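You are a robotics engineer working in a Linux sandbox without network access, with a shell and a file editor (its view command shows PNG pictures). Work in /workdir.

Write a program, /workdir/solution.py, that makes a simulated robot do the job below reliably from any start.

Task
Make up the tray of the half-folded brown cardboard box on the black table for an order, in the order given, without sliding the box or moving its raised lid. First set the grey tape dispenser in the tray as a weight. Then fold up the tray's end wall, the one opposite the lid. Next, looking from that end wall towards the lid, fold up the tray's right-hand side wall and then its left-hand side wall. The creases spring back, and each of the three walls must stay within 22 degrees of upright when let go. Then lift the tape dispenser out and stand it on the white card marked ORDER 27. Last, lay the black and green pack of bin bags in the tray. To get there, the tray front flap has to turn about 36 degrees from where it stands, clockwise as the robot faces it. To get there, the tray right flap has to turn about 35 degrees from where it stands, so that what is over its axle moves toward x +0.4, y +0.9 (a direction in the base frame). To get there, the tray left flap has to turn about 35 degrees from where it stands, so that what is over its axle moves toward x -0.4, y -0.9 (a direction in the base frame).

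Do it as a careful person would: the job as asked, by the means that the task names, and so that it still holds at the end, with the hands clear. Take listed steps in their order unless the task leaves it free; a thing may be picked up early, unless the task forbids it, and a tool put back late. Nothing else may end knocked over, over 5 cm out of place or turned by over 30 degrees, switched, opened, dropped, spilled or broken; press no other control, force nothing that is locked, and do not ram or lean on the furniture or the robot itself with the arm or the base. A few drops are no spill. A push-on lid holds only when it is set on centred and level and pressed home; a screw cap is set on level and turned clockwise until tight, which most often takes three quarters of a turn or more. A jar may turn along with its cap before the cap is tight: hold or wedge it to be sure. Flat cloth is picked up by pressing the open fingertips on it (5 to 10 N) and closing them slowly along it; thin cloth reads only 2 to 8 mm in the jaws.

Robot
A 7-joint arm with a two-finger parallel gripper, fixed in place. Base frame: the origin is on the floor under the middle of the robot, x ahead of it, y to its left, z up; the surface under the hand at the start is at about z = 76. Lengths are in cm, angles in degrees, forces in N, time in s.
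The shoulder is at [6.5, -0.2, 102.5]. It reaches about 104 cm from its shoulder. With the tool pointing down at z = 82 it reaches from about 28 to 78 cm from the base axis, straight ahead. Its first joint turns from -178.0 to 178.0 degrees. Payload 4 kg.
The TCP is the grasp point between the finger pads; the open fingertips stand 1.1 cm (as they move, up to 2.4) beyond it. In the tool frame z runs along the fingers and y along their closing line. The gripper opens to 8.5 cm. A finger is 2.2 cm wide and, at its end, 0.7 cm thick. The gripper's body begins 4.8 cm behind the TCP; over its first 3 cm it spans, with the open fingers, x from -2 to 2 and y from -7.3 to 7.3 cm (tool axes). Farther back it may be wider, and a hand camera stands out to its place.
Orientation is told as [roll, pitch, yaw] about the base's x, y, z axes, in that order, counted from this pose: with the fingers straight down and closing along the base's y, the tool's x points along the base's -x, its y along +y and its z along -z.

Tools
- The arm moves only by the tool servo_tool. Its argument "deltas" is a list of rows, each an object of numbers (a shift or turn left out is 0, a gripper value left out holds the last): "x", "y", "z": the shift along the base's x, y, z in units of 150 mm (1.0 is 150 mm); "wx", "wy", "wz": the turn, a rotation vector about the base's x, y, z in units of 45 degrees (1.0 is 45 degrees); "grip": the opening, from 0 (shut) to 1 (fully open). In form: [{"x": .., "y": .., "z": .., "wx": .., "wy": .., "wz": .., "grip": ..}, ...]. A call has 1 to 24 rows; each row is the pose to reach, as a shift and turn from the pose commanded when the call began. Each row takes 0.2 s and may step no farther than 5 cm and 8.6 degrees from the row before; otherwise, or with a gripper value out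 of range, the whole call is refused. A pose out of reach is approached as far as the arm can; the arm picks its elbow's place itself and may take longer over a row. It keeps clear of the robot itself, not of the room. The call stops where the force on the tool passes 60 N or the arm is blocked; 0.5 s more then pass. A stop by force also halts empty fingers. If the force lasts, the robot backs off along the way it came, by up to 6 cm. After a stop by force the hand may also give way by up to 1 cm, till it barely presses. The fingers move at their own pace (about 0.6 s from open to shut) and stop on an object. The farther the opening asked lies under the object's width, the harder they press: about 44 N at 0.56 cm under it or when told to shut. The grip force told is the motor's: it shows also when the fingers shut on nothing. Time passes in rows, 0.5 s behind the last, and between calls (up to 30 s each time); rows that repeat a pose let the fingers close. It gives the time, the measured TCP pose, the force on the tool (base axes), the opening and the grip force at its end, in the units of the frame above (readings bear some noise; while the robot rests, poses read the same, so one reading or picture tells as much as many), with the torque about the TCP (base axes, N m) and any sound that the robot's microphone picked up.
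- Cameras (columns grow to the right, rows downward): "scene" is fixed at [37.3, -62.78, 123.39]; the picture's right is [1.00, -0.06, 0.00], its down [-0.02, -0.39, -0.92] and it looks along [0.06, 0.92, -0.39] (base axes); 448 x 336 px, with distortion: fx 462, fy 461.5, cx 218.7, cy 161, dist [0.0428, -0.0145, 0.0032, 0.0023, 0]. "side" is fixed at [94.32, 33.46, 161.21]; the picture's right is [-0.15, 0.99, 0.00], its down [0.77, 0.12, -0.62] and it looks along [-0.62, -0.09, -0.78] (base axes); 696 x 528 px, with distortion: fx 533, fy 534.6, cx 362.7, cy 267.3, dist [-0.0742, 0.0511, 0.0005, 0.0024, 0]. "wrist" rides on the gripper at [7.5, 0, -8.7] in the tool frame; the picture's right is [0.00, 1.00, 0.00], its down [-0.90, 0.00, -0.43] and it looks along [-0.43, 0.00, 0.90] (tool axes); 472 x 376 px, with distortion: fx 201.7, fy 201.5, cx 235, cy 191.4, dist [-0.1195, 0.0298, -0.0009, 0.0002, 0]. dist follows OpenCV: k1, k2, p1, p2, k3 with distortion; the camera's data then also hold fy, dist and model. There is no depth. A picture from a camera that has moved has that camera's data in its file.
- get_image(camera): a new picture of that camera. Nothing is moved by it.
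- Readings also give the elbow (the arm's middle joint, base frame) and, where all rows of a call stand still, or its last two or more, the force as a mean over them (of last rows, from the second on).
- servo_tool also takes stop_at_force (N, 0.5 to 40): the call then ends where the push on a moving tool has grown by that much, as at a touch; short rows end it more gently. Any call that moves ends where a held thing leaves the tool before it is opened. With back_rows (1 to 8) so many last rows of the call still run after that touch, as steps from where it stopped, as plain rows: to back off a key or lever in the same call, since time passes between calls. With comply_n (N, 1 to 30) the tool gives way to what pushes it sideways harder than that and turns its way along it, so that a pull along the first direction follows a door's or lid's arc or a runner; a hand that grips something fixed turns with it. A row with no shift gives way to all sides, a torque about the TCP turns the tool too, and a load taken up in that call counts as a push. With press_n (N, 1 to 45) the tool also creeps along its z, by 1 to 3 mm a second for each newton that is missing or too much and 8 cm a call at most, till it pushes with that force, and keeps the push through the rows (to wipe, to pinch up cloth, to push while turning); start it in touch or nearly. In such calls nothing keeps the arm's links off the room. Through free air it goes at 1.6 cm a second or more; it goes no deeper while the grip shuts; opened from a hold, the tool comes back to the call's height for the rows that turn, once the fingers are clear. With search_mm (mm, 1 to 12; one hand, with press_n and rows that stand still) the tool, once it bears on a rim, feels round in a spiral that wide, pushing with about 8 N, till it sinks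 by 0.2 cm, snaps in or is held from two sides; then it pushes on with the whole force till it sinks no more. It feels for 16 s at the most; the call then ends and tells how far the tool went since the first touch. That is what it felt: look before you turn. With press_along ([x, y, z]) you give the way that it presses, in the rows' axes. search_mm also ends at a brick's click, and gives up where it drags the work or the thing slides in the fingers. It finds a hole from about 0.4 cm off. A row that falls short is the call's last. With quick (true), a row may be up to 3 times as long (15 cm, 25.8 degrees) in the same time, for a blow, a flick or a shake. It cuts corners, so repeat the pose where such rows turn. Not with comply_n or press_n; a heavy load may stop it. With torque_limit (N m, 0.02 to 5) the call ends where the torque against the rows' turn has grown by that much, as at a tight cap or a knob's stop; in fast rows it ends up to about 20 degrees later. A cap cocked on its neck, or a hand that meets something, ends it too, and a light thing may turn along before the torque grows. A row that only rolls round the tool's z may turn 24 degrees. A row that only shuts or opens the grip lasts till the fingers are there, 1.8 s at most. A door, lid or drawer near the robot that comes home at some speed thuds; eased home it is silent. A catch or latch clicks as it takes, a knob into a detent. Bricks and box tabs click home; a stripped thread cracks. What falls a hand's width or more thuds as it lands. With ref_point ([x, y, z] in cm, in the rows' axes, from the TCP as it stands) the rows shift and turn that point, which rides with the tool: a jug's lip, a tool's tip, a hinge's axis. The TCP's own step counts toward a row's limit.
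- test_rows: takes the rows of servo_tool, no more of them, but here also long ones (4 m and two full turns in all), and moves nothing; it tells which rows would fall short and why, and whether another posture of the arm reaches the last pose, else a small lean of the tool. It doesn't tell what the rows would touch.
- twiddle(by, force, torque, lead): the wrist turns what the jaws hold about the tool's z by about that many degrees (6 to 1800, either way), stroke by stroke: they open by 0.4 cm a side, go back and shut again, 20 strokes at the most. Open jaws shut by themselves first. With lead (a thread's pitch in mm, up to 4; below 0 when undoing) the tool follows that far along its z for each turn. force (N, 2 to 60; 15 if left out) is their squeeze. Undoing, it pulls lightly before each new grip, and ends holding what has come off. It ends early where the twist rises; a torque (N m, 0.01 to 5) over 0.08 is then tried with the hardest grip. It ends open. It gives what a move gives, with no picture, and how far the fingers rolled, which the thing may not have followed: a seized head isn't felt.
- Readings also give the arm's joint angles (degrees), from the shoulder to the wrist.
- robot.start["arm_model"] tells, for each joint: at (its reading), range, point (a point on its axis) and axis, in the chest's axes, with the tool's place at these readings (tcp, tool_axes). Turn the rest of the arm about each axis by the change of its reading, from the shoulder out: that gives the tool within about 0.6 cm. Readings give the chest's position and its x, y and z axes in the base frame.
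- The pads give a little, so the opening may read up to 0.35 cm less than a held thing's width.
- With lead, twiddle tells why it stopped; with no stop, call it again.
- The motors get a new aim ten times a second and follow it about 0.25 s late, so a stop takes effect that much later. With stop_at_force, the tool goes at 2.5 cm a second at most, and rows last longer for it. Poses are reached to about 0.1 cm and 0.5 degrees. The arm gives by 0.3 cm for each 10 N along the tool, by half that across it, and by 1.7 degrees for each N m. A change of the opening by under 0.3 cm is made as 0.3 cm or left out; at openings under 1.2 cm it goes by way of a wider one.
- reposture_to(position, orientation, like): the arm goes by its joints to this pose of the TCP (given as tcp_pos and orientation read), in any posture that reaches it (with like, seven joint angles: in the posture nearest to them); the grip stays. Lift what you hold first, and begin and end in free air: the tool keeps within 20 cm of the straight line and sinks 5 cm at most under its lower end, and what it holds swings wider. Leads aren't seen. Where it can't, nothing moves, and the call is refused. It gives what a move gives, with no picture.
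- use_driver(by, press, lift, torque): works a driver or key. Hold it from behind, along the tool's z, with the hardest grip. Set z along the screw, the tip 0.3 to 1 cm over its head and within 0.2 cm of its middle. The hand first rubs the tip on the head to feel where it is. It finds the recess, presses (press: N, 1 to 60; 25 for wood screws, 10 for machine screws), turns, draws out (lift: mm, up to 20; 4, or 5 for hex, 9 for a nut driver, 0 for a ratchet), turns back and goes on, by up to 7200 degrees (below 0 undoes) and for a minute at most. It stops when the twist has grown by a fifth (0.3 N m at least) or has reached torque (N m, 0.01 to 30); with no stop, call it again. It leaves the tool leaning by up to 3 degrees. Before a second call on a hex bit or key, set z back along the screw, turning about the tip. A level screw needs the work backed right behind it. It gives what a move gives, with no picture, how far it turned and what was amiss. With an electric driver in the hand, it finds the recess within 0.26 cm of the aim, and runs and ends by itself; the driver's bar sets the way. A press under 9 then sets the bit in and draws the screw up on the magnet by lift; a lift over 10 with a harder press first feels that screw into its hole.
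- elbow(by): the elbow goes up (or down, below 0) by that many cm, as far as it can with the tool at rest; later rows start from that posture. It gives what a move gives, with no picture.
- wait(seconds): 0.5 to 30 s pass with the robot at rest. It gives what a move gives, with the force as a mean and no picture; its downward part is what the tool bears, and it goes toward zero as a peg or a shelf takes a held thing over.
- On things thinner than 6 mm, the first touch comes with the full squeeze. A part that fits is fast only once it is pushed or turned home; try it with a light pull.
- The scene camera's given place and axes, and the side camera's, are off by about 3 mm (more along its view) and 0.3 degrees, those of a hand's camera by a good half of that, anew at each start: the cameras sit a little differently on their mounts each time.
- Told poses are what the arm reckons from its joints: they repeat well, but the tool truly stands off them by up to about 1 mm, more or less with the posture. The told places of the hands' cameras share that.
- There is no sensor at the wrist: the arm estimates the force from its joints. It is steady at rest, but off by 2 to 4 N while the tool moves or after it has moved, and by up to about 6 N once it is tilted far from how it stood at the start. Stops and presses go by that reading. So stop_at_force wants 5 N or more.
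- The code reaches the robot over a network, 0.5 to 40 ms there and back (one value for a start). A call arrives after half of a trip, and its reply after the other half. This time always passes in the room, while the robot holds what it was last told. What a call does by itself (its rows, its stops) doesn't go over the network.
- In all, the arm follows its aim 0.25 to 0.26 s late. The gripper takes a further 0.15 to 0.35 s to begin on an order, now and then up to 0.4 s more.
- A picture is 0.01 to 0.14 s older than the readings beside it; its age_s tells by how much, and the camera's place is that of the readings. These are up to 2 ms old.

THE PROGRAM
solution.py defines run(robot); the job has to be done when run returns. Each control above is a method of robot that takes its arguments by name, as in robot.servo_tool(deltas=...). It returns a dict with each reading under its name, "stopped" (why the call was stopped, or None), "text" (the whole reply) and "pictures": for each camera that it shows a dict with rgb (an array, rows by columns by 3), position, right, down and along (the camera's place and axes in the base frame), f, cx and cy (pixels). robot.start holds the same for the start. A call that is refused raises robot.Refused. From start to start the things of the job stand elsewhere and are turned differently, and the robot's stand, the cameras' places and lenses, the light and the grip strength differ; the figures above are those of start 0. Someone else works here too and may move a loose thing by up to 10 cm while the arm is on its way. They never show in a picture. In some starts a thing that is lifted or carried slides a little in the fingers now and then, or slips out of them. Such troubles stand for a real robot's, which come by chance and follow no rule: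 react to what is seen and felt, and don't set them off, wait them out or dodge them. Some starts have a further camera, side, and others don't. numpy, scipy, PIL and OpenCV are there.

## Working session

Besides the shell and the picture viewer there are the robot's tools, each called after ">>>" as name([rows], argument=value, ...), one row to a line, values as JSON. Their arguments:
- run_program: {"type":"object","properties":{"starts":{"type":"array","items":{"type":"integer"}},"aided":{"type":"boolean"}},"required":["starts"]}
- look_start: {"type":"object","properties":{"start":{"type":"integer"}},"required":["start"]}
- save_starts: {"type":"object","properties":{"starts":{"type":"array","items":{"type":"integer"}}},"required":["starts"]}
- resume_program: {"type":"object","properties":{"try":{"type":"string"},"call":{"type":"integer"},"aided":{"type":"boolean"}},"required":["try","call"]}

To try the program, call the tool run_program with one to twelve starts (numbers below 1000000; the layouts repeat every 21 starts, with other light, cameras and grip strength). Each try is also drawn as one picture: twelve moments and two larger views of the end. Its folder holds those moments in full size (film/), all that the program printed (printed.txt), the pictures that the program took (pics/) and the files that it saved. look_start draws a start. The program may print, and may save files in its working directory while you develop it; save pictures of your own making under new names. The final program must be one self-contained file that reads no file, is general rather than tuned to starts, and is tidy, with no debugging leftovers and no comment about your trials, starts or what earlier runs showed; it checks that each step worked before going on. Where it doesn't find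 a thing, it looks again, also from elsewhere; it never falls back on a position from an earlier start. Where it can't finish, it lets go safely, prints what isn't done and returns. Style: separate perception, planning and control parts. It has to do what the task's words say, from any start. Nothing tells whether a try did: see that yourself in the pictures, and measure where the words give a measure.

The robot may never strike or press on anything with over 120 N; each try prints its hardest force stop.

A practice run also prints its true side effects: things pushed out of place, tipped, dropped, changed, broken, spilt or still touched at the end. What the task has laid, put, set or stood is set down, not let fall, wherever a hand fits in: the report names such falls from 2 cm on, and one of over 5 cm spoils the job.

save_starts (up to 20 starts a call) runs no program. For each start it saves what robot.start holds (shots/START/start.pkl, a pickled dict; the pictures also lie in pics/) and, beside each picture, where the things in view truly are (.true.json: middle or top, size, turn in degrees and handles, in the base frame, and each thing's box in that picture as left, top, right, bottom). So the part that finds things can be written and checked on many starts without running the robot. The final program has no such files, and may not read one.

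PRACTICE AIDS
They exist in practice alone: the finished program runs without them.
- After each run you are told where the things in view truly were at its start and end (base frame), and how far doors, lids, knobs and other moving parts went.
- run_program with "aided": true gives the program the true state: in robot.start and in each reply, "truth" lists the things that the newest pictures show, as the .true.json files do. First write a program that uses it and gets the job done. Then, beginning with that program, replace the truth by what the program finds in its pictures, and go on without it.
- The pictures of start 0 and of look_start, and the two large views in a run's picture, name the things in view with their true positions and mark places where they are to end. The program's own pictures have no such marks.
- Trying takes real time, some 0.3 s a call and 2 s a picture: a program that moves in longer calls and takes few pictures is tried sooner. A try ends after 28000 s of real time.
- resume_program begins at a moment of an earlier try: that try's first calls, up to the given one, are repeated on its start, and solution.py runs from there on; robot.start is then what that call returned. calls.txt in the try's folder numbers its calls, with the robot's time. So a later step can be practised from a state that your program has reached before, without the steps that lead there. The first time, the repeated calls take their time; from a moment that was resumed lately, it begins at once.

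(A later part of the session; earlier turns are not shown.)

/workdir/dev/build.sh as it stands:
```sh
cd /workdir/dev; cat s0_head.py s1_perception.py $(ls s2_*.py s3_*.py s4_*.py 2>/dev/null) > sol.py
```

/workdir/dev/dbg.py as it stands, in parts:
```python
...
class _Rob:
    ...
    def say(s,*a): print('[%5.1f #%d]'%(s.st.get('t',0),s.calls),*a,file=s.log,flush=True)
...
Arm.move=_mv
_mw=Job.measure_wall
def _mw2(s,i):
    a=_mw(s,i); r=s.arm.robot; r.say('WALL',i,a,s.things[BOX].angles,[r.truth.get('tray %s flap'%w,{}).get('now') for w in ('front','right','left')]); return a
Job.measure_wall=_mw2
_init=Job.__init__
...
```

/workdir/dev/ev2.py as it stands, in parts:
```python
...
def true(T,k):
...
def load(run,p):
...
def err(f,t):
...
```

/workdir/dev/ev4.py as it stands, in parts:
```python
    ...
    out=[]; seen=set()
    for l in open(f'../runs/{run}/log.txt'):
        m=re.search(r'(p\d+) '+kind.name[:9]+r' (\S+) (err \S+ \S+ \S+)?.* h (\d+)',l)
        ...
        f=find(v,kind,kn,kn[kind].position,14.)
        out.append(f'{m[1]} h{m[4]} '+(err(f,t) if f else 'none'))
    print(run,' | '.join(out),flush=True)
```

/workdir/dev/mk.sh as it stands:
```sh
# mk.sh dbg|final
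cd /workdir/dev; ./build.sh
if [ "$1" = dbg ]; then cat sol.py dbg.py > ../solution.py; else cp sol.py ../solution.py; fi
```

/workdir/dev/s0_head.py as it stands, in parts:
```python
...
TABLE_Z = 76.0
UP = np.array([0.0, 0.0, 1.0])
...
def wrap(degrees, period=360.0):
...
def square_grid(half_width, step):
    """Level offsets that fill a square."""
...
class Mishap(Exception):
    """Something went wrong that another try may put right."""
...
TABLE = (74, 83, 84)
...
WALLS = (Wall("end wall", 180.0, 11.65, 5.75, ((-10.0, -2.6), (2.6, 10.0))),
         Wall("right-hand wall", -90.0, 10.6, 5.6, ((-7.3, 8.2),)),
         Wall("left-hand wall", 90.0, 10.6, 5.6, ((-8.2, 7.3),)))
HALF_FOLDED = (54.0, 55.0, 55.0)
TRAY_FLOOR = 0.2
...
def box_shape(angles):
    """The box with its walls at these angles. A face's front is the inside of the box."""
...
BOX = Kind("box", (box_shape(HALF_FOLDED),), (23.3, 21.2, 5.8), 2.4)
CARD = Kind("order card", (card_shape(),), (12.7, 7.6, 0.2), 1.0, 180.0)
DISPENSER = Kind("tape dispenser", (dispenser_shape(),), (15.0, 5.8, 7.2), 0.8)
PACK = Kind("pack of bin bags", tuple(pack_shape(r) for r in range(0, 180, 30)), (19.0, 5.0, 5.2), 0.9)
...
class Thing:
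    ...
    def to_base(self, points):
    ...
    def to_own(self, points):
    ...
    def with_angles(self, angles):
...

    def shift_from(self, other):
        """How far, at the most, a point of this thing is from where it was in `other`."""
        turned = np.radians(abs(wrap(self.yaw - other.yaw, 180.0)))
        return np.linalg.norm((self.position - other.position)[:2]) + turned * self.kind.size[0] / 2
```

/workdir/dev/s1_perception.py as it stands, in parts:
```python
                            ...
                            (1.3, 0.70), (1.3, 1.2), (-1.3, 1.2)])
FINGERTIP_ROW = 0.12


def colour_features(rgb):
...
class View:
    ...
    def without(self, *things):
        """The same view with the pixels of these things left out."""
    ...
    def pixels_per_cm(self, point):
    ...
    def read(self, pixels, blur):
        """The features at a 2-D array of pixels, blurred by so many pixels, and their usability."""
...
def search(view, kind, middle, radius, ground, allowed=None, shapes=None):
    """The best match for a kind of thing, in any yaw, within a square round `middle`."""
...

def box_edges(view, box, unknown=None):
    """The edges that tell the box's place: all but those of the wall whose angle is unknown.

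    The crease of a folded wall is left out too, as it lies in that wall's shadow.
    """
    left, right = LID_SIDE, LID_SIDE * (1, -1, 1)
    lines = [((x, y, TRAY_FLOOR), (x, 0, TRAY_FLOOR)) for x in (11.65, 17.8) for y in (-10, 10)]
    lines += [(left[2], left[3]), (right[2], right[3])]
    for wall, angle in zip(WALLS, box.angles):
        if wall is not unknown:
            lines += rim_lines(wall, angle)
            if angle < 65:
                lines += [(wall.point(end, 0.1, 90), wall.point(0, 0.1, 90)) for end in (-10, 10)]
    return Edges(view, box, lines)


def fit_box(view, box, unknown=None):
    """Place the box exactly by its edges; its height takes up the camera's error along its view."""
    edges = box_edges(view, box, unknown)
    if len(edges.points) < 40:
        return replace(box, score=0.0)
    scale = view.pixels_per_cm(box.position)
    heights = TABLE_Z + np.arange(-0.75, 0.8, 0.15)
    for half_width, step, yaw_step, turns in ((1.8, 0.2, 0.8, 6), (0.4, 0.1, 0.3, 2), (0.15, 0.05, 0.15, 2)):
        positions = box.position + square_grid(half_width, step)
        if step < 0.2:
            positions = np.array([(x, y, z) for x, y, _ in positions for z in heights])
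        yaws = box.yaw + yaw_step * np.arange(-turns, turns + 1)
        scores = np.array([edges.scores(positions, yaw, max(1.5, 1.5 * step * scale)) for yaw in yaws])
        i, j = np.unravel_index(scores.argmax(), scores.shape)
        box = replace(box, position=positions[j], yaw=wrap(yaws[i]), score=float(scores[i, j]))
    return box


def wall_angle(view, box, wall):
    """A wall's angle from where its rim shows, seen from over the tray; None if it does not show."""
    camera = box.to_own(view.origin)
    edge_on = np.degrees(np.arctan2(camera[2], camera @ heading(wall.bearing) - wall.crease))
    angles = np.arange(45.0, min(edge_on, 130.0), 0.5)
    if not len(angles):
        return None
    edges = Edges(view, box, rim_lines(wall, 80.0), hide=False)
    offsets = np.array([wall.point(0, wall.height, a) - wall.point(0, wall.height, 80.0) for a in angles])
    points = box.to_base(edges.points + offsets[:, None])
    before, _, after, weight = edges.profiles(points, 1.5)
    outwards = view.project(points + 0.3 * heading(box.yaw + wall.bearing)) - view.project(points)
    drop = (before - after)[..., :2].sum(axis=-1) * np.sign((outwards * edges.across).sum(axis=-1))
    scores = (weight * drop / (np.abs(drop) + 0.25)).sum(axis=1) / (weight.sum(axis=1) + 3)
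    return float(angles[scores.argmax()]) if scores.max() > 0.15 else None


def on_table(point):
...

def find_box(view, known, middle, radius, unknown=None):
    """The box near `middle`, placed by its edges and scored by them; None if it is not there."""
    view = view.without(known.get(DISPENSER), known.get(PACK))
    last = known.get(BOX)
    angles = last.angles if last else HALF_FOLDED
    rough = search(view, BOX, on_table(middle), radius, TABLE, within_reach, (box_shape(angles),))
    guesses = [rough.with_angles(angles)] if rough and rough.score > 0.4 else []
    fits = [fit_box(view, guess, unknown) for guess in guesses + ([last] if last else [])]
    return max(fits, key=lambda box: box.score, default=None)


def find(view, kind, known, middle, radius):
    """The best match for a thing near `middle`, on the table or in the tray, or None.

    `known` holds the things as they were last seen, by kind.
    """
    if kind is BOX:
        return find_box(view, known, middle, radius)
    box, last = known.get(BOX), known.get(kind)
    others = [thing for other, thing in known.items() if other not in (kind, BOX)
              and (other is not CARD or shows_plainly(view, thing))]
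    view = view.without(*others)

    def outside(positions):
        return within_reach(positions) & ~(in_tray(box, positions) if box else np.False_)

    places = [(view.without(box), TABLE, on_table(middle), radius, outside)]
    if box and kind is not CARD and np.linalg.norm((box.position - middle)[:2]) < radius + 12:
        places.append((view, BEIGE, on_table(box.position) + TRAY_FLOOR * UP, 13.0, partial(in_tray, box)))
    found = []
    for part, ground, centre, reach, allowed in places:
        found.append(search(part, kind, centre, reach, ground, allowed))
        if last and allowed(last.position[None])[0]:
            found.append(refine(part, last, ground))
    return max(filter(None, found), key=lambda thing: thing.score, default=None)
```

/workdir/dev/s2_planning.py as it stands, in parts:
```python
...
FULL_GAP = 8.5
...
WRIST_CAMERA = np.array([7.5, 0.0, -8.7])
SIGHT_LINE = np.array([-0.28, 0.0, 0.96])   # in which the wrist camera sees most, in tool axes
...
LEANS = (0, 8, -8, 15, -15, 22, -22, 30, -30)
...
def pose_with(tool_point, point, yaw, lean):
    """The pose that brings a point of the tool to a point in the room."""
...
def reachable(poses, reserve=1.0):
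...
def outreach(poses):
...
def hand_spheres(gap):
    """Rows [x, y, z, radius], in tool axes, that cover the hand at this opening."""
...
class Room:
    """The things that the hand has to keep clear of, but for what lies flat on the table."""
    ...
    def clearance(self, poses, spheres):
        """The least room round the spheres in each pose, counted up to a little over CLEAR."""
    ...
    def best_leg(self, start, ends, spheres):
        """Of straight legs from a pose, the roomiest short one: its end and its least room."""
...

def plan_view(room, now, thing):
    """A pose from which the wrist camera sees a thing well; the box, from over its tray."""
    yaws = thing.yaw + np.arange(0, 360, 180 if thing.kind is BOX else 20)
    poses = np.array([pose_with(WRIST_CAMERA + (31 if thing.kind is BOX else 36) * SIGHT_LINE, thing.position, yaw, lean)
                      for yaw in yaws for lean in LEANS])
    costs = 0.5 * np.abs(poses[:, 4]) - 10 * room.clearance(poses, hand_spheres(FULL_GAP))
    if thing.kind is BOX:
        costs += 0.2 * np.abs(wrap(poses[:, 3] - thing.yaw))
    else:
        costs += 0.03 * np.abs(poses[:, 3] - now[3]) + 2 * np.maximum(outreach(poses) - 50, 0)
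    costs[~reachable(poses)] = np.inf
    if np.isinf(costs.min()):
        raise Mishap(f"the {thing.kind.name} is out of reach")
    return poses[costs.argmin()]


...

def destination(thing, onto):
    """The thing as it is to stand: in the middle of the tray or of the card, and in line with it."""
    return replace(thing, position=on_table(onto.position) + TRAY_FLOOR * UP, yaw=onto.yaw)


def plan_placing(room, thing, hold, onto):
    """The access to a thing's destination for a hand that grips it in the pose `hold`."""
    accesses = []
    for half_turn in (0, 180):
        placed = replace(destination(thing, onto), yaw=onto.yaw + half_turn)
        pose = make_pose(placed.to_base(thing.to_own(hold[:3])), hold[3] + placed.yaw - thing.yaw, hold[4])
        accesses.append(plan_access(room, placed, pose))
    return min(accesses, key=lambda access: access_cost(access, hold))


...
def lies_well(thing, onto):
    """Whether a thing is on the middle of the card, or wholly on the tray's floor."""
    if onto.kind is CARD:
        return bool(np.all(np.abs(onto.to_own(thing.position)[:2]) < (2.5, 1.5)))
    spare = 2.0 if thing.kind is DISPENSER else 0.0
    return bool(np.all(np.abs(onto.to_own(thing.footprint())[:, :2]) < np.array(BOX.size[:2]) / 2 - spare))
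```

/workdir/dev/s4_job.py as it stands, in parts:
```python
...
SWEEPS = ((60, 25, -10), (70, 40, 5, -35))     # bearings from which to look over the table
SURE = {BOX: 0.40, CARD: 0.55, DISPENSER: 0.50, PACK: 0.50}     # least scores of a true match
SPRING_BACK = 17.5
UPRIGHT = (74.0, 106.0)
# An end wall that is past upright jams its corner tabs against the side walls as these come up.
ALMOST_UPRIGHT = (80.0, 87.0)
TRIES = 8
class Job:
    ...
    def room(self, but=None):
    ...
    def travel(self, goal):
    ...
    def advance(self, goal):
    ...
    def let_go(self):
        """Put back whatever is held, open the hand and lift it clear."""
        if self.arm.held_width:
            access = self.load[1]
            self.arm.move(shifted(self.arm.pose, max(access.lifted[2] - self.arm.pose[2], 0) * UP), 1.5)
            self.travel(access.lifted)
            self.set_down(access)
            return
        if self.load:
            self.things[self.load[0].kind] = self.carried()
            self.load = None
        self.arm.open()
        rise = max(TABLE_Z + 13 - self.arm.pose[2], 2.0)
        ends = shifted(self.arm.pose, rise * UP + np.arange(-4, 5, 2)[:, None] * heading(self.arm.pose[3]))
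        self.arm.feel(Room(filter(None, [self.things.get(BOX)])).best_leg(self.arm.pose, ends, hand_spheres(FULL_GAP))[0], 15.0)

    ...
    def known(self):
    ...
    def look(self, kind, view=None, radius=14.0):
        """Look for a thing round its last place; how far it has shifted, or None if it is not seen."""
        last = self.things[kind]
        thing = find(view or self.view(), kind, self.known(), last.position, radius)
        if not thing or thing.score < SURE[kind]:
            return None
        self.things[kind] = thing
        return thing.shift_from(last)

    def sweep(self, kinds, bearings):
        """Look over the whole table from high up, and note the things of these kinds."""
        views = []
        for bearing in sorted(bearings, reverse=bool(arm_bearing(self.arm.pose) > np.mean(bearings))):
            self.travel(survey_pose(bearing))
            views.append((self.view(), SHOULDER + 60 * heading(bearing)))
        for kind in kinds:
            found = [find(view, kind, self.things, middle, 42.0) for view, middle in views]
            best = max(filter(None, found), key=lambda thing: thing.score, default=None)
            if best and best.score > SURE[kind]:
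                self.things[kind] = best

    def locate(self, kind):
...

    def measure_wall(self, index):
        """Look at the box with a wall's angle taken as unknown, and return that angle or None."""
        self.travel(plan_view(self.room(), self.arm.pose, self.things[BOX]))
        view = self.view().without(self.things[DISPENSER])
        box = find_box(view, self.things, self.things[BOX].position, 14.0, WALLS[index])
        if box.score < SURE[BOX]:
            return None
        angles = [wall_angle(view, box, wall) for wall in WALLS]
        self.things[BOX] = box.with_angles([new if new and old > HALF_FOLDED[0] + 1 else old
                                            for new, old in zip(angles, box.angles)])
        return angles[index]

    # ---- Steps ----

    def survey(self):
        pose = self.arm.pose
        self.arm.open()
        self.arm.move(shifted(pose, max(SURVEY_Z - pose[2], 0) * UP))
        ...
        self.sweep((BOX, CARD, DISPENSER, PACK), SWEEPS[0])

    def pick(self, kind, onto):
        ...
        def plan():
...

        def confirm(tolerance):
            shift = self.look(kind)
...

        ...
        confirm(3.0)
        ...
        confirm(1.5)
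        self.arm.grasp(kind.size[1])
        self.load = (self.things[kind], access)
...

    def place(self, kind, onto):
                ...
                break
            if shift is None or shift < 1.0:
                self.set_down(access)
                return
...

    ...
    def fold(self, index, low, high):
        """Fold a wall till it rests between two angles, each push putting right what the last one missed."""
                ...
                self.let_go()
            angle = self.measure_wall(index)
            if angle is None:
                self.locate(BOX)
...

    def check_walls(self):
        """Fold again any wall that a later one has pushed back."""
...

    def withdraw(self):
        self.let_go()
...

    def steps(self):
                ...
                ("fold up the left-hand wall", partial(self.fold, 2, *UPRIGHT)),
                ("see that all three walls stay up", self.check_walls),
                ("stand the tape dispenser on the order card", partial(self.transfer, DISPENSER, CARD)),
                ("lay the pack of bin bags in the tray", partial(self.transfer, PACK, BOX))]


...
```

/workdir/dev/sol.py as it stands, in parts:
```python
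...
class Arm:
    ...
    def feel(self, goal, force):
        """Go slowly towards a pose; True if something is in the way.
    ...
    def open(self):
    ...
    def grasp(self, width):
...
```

View /workdir/view/a.png

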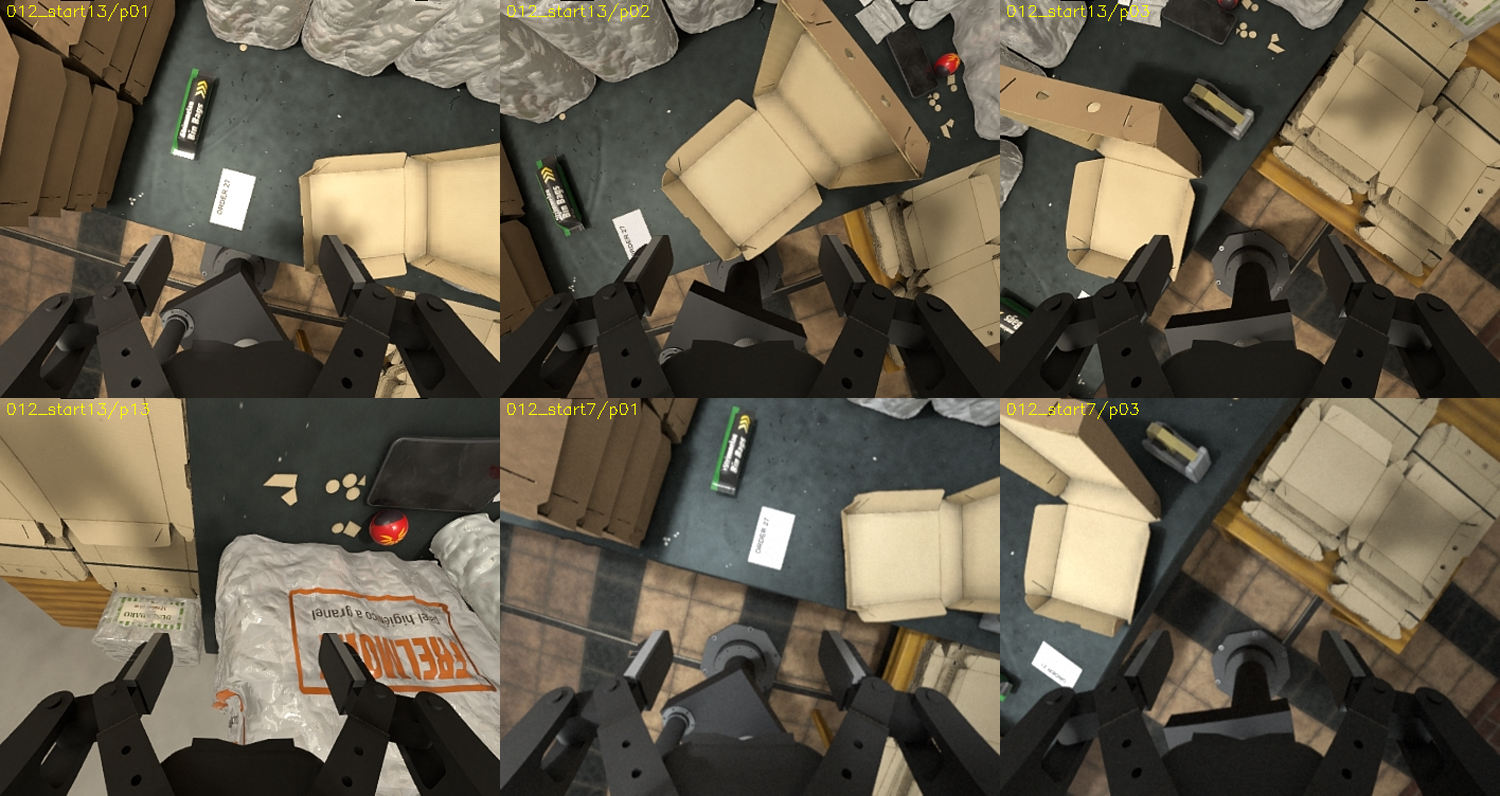

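```bash
cd /workdir/dev; python - <<'EOF'
s=open('s0_head.py').read()
s=s.replace('''    def shift_from(self, other):''','''    def abreast_of(self, other):
        """This thing, slid along its own length till its middle is beside that of `other`."""
        return replace(self, position=self.to_base((self.to_own(other.position)[0], 0, 0)))

    def shift_from(self, other):''')
open('s0_head.py','w').write(s)

s=open('s1_perception.py').read()
s=s.replace('''def box_edges(view, box, unknown=None):
    """The edges that tell the box's place: all but those of the wall whose angle is unknown.
''','''def box_edges(view, box, unknown):
    """The edges that tell the box's place: all but those of the walls whose angles are unknown.
''')
s=s.replace("        if wall is not unknown:\n","        if wall not in unknown:\n")
old=s[s.index('def fit_box('):s.index('def wall_angle(')]
new='''def fit_box(view, box, unknown, pull):
    """Place the box exactly by its edges; its height takes up the camera's error along its view.

    Each cm away from where it was thought to be costs `pull` of the score.
    """
    edges = box_edges(view, box, unknown)
    if len(edges.points) < 40:
        return replace(box, score=0.0)
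    start, scale = box.position, view.pixels_per_cm(box.position)
    heights = TABLE_Z + np.arange(-0.75, 0.8, 0.15)
    for half_width, step, yaw_step, turns in ((1.8, 0.2, 0.8, 6), (0.4, 0.1, 0.3, 2), (0.15, 0.05, 0.15, 2)):
        positions = box.position + square_grid(half_width, step)
        if step < 0.2:
            positions = np.array([(x, y, z) for x, y, _ in positions for z in heights])
        yaws = box.yaw + yaw_step * np.arange(-turns, turns + 1)
        scores = np.array([edges.scores(positions, yaw, max(1.5, 1.5 * step * scale)) for yaw in yaws])
        merits = scores - pull * np.linalg.norm((positions - start)[:, :2], axis=1)
        i, j = np.unravel_index(merits.argmax(), merits.shape)
        box = replace(box, position=positions[j], yaw=wrap(yaws[i]), score=float(scores[i, j]))
    return box


'''
s=s.replace(old,new)
old=s[s.index('def find_box('):s.index('def find(view')]
new='''def find_box(view, known, middle, radius, unknown=()):
    """The box near `middle`, placed by its edges and scored by them; None if it is not there.

    Its edges repeat, so a new place has to fit clearly better than the last one.
    """
    view = view.without(known.get(DISPENSER), known.get(PACK))
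    last = known.get(BOX)
    angles = last.angles if last else HALF_FOLDED
    rough = search(view, BOX, on_table(middle), radius, TABLE, within_reach, (box_shape(angles),))
    fresh = fit_box(view, rough.with_angles(angles), unknown, 0.0) if rough and rough.score > 0.4 else None
    if not last:
        return fresh
    same = fit_box(view, last, unknown, 0.04)
    return fresh if fresh and fresh.score > same.score + 0.08 else same


'''
s=s.replace(old,new)
open('s1_perception.py','w').write(s)

s=open('s2_planning.py').read()
old=s[s.index('def plan_view('):s.index('    costs[~reachable(poses)]')]
new='''def plan_view(room, now, thing):
    """A pose from which the wrist camera sees a thing well; the box, from over its tray."""
    distance, yaw_step = (31, 180) if thing.kind is BOX else (36, 20)
    poses = np.array([pose_with(WRIST_CAMERA + distance * SIGHT_LINE, thing.position, yaw, lean)
                      for yaw in thing.yaw + np.arange(0, 360, yaw_step) for lean in LEANS])
    costs = 0.5 * np.abs(poses[:, 4]) - 10 * room.clearance(poses, hand_spheres(FULL_GAP))
    if thing.kind is BOX:
        costs += 0.2 * np.abs(wrap(poses[:, 3] - thing.yaw))
    else:
        costs += 0.03 * np.abs(poses[:, 3] - now[3]) + 2 * np.maximum(outreach(poses) - 50, 0)
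'''
s=s.replace(old,new)
old=s[s.index('def destination('):s.index('def plan_placing(')]
new='''def destination(thing, onto):
    """The thing as it is to stand: in line with the card or the tray, and about in its middle.

    The long pack goes a little towards the tray's open end, away from the end wall.
    """
    place = onto.to_base((0.8 if thing.kind is PACK else 0.0, 0.0, 0.0))
    return replace(thing, position=on_table(place) + TRAY_FLOOR * UP, yaw=onto.yaw)


'''
s=s.replace(old,new)
s=s.replace('''    spare = 2.0 if thing.kind is DISPENSER else 0.0
''','''    spare = 2.0 if thing.kind is DISPENSER else -0.5
''')
open('s2_planning.py','w').write(s)

s=open('s4_job.py').read()
s=s.replace('''SURE = {BOX: 0.40, CARD: 0.55, DISPENSER: 0.50, PACK: 0.50}     # least scores of a true match''','''SURE = {BOX: 0.40, CARD: 0.65, DISPENSER: 0.52, PACK: 0.48}     # least scores of a true match''')
s=s.replace('''UPRIGHT = (74.0, 106.0)
''','''ALLOWED = (68.0, 112.0)     # the walls' angles up from flat, as the task asks
UPRIGHT = (74.0, 106.0)     # the same with room for error
''')
s=s.replace("ALMOST_UPRIGHT = (80.0, 87.0)","ALMOST_UPRIGHT = (82.0, 89.0)")
s=s.replace('''        self.arm.feel(Room(filter(None, [self.things.get(BOX)])).best_leg(self.arm.pose, ends, hand_spheres(FULL_GAP))[0], 15.0)''','''        room = Room([self.things[BOX]] if BOX in self.things else [])
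        self.arm.feel(room.best_leg(self.arm.pose, ends, hand_spheres(FULL_GAP))[0], 15.0)''')
s=s.replace('''        if not thing or thing.score < SURE[kind]:
            return None
        self.things[kind] = thing
        return thing.shift_from(last)''','''        if not thing or thing.score < SURE[kind] - (0.12 if thing.shift_from(last) < 1.5 else 0.0):
            return None
        self.things[kind] = thing
        return thing.shift_from(last)''')
s=s.replace('''        for kind in kinds:
            found = [find(view, kind, self.things, middle, 42.0) for view, middle in views]
            best = max(filter(None, found), key=lambda thing: thing.score, default=None)
            if best and best.score > SURE[kind]:
                self.things[kind] = best
''','''        for kind in kinds:
            found = [find(view, kind, self.things, middle, 42.0) for view, middle in views]
            found = [thing for thing in found if thing and thing.score > SURE[kind]]
            if found:
                self.things[kind] = likeliest(found, self.things.get(BOX))
''')
old=s[s.index('    def measure_wall('):s.index('    # ---- Steps')]
new='''    def measure_walls(self, *moved):
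        """Look at the box after these walls may have moved; the walls' angles, None for one not seen."""
        last = self.things[BOX]
        self.travel(plan_view(self.room(), self.arm.pose, last))
        view = self.view().without(self.things[DISPENSER], self.things.get(PACK))
        box = find_box(view, self.things, last.position, 14.0, [WALLS[index] for index in moved])
        if box.score < SURE[BOX]:
            return [None] * len(WALLS)
        angles = [wall_angle(view, box, wall) for wall in WALLS]
        self.things[BOX] = box.with_angles([new if new and old not in HALF_FOLDED else old
                                            for new, old in zip(angles, box.angles)])
        return angles

'''
s=s.replace(old,new)
old=s[s.index('        def confirm(tolerance):'):s.index('        self.arm.grasp(kind.size[1])')]
new='''        def confirm(tolerance, ends_in_view):
            last = self.things[kind]
            shift = self.look(kind)
            if shift is not None and shift < 3.0 and not ends_in_view:
                self.things[kind] = self.things[kind].abreast_of(last)
                shift = self.things[kind].shift_from(last)
            if shift is None or shift > tolerance:
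                raise Mishap(f"the {kind.name} is not where it was")

        self.travel(plan().hover)
        confirm(3.0, True)
        self.advance(plan().near)
        confirm(1.2, False)
        access = plan()
        self.advance(access.near)
        self.advance(access.hold)
        confirm(1.2, False)
'''
s=s.replace(old,new)
s=s.replace("            if shift is None or shift < 1.0:\n","            if shift is None or shift < 1.5:\n")
s=s.replace("            angle = self.measure_wall(index)\n","            angle = self.measure_walls(0, index)[index]\n")
old=s[s.index('    def check_walls('):s.index('    def withdraw(')]
new='''    def check_walls(self, low, high):
        """Fold again any wall that has been pushed back."""
        self.measure_walls(0)
        for index, angle in enumerate(self.things[BOX].angles):
            if not low <= angle <= high:
                self.fold(index, *UPRIGHT)

'''
s=s.replace(old,new)
s=s.replace('''                ("see that all three walls stay up", self.check_walls),''','''                ("see that all three walls stay up", partial(self.check_walls, *UPRIGHT)),''')
s=s.replace('''partial(self.transfer, PACK, BOX))]''','''partial(self.transfer, PACK, BOX)),
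                ("see that the walls are still up", partial(self.check_walls, *ALLOWED))]''')
open('s4_job.py','w').write(s)

s=open('s1_perception.py').read()
s+='''

def likeliest(matches, box):
    """Of several matches the best, given that the things of one job lie near each other."""
    return max(matches, key=lambda thing: thing.score - (0.003 * thing.shift_from(box) if box else 0.0))
'''
open('s1_perception.py','w').write(s)

s=open('dbg.py').read()
s=s.replace("Job.measure_wall=","Job.measure_walls=").replace("_mw=Job.measure_wall\n","_mw=Job.measure_walls\n").replace("def _mw2(s,i):\n    a=_mw(s,i)","def _mw2(s,*i):\n    a=_mw(s,*i)").replace("r.say('WALL',i,a,s.things[BOX].angles,","r.say('WALL',i,a,")
open('dbg.py','w').write(s)
EOF
./build.sh; cat build.sh; export OMP_NUM_THREADS=1; (python ev4.py box 012_start{0,1} > /tmp/a.txt &  python ev4.py box 012_start{7,13} > /tmp/b.txt; wait); cat /tmp/a.txt /tmp/b.txt
```

```text
cd /workdir/dev; cat s0_head.py s1_perception.py $(ls s2_*.py s3_*.py s4_*.py 2>/dev/null) > sol.py
012_start0 p01 S 0.55 -0.5  0.4  -0 | p02 S 0.54 -0.1  0.2  -0 | p03 S 0.56  0.3  0.0   0 | p04 h22 0.59 -0.1 -0.0  -0 | p08 h12 0.65 -0.0  0.2  -0 | p09 h21 0.57 -0.2 -0.1  -0 | p10 h21 0.61 -0.4 -0.1  -0 | p11 h21 0.58 -0.5 -0.1  -0 | p12 h22 0.59 -0.7 -0.3  -0 | p19 h22 0.60 -0.7 -0.3  -0 | p22 h22 0.59 -0.7 -0.3  -0 | p27 h12 0.51 -0.4 -0.3  -1 | p28 h21 0.60 -0.6 -0.3  -0
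012_start1 p01 S 0.53  0.5 -0.2   0 | p02 S 0.51  0.3 -0.1  -0 | p03 S 0.53 -0.3  0.3  -0 | p04 h21 0.55  0.1  0.3  -0 | p08 h12 0.57 -0.0 -0.1   0 | p09 h21 0.54  0.2  0.1  -0 | p10 h20 0.51  0.3  0.1  -0 | p11 h21 0.51 -0.2  0.2  -0 | p12 h21 0.55 -0.4  0.1  -0 | p19 h21 0.56 -0.4 -0.0  -0 | p23 h12 0.50 -0.4  0.1   0 | p24 h12 0.49 -1.5  0.1   0 | p25 h12 0.47 -2.8 -0.0   0 | p26 h21 0.44 -1.9  0.0  -0
012_start7 p01 S 0.52 -0.8  0.2  -0 | p02 S 0.51 -0.2  0.3  -0 | p03 S 0.54  0.1 -0.6   0 | p04 h22 0.56 -0.3 -0.2   0 | p08 h12 0.56  0.1  0.3  -0 | p09 h21 0.54 -0.3 -0.2   0 | p10 h21 0.54 -0.4 -0.2  -0 | p11 h21 0.53 -0.5 -0.2   0 | p12 h21 0.53 -0.6 -0.3   0 | p13 h22 0.55 -0.7 -0.4  -0 | p20 h22 0.56 -0.7 -0.3  -0 | p24 h12 0.53  0.1  0.1   0 | p25 h22 0.54 -0.7 -0.3  -0
012_start13 p01 S 0.56 -0.6  0.3  -0 | p02 S 0.56 -0.2  0.3   0 | p03 S 0.59  0.3  0.1  -0 | p04 h22 0.60 -0.2 -0.3  -0 | p08 h12 0.66  0.2  0.2  -0 | p09 h21 0.61 -0.2 -0.3  -0 | p10 h21 0.60 -0.3 -0.3  -0 | p11 h22 0.59 -0.4 -0.3  -0 | p12 h22 0.61 -0.3 -0.4  -0
```

```bash
cd /workdir/dev; cat > ev5.py <<'EOF'
from ev4 import *
for run in sys.argv[1:]:
    out=[]
    for l in open(f'../runs/{run}/log.txt'):
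        m=re.search(r'(p\d+) box (\S+) (err \S+ \S+ \S+)?.* h (\d+)',l)
        if not m or int(m[4])>35 or int(m[1][1:])>30: continue
        d=load(run,m[1]); v=view(d); t=true(d['truth'],'box'); kn=known(d); v=v.without(kn[DISPENSER],kn[PACK])
        if t.angles[0]<60: continue
        f=fit_box(v,replace(t,position=t.position+[.2,.2,0]),[WALLS[0]],0.04); a=[wall_angle(v,f,w) for w in WALLS]
        out.append(f'{m[1]} h{m[4]} '+err(f,t)+' '+str([None if x is None else round(x-y) for x,y in zip(a,t.angles)]))
    print(run,' | '.join(out))
EOF
OMP_NUM_THREADS=1 python ev5.py 012_start{0,1,7,13}
```

```text
012_start0 p10 h21 0.57 -0.4 -0.1   0 [1, 0, 0] | p11 h21 0.54 -0.4 -0.1  -0 [2, -1, 0] | p12 h22 0.53 -0.4 -0.1  -0 [2, -1, 0] | p19 h22 0.55 -0.3 -0.1   0 [2, -1, -1] | p22 h22 0.54 -0.3 -0.1   0 [2, 0, 0] | p27 h12 0.45 -0.3 -0.1  -0 [4, 0, 0] | p28 h21 0.55 -0.3 -0.1  -0 [1, -1, 0]
012_start1 p10 h20 0.50  0.0  0.2   0 [0, -1, -1] | p11 h21 0.50 -0.1  0.2   0 [3, 0, 0] | p12 h21 0.50  0.0  0.2  -0 [1, -2, -1] | p19 h21 0.49 -0.1  0.3  -0 [3, 0, 0] | p23 h12 0.50 -0.1  0.3   0 [None, 1, 0] | p24 h12 0.47  0.1  0.3   1 [None, 0, -1] | p25 h12 0.45  0.1  0.3   2 [4, 1, 0] | p26 h21 0.46 -0.1  0.2   1 [2, -1, -1]
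012_start7 p10 h21 0.51 -0.5 -0.2  -0 [2, -1, 1] | p11 h21 0.50 -0.5 -0.2   0 [2, -1, 1] | p12 h21 0.49 -0.4 -0.1   0 [1, -2, -1] | p13 h22 0.50 -0.7 -0.3  -0 [4, 0, 1] | p20 h22 0.49 -0.6 -0.2   0 [3, 0, 0] | p24 h12 0.53  0.2  0.2   0 [None, 0, -1] | p25 h22 0.48 -0.6 -0.2  -0 [3, 0, 0]
012_start13 p10 h21 0.57 -0.3 -0.3   0 [2, -1, 0] | p11 h22 0.56 -0.4 -0.3  -0 [3, 1, 0] | p12 h22 0.57 -0.4 -0.3   0 [3, 0, -1]
```

```bash
cd /workdir/dev; python - <<'EOF'
s=open('s4_job.py').read()
s=s.replace('''SURE = {BOX: 0.40, CARD: 0.65, DISPENSER: 0.52, PACK: 0.48}     # least scores of a true match
''','')
s=s.replace('''        if not thing or thing.score < SURE[kind] - (0.12 if thing.shift_from(last) < 1.5 else 0.0):
''','''        if not is_match(thing, last):
''')
s=s.replace('''            found = [thing for thing in found if thing and thing.score > SURE[kind]]
''','''            found = list(filter(is_match, found))
''')
s=s.replace('''        if box.score < SURE[BOX]:
''','''        if not is_match(box, last):
''')
open('s4_job.py','w').write(s)
s=open('s1_perception.py').read()
s=s.replace('''FINGERTIP_ROW = 0.12
''','''FINGERTIP_ROW = 0.12
SURE = {BOX: 0.40, CARD: 0.65, DISPENSER: 0.52, PACK: 0.48}     # the least scores of true matches
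''')
s=s.replace('''def likeliest(''','''def is_match(thing, last=None):
    """Whether a find can be trusted; less is asked of one at the place where the thing last was."""
    if not thing:
        return False
    return thing.score > SURE[thing.kind] - (0.12 if last and thing.shift_from(last) < 1.5 else 0.0)


def likeliest(''')
open('s1_perception.py','w').write(s)
EOF
./mk.sh dbg; python -c "import ast;ast.parse(open('../solution.py').read())"
```

```text
(no output)
```

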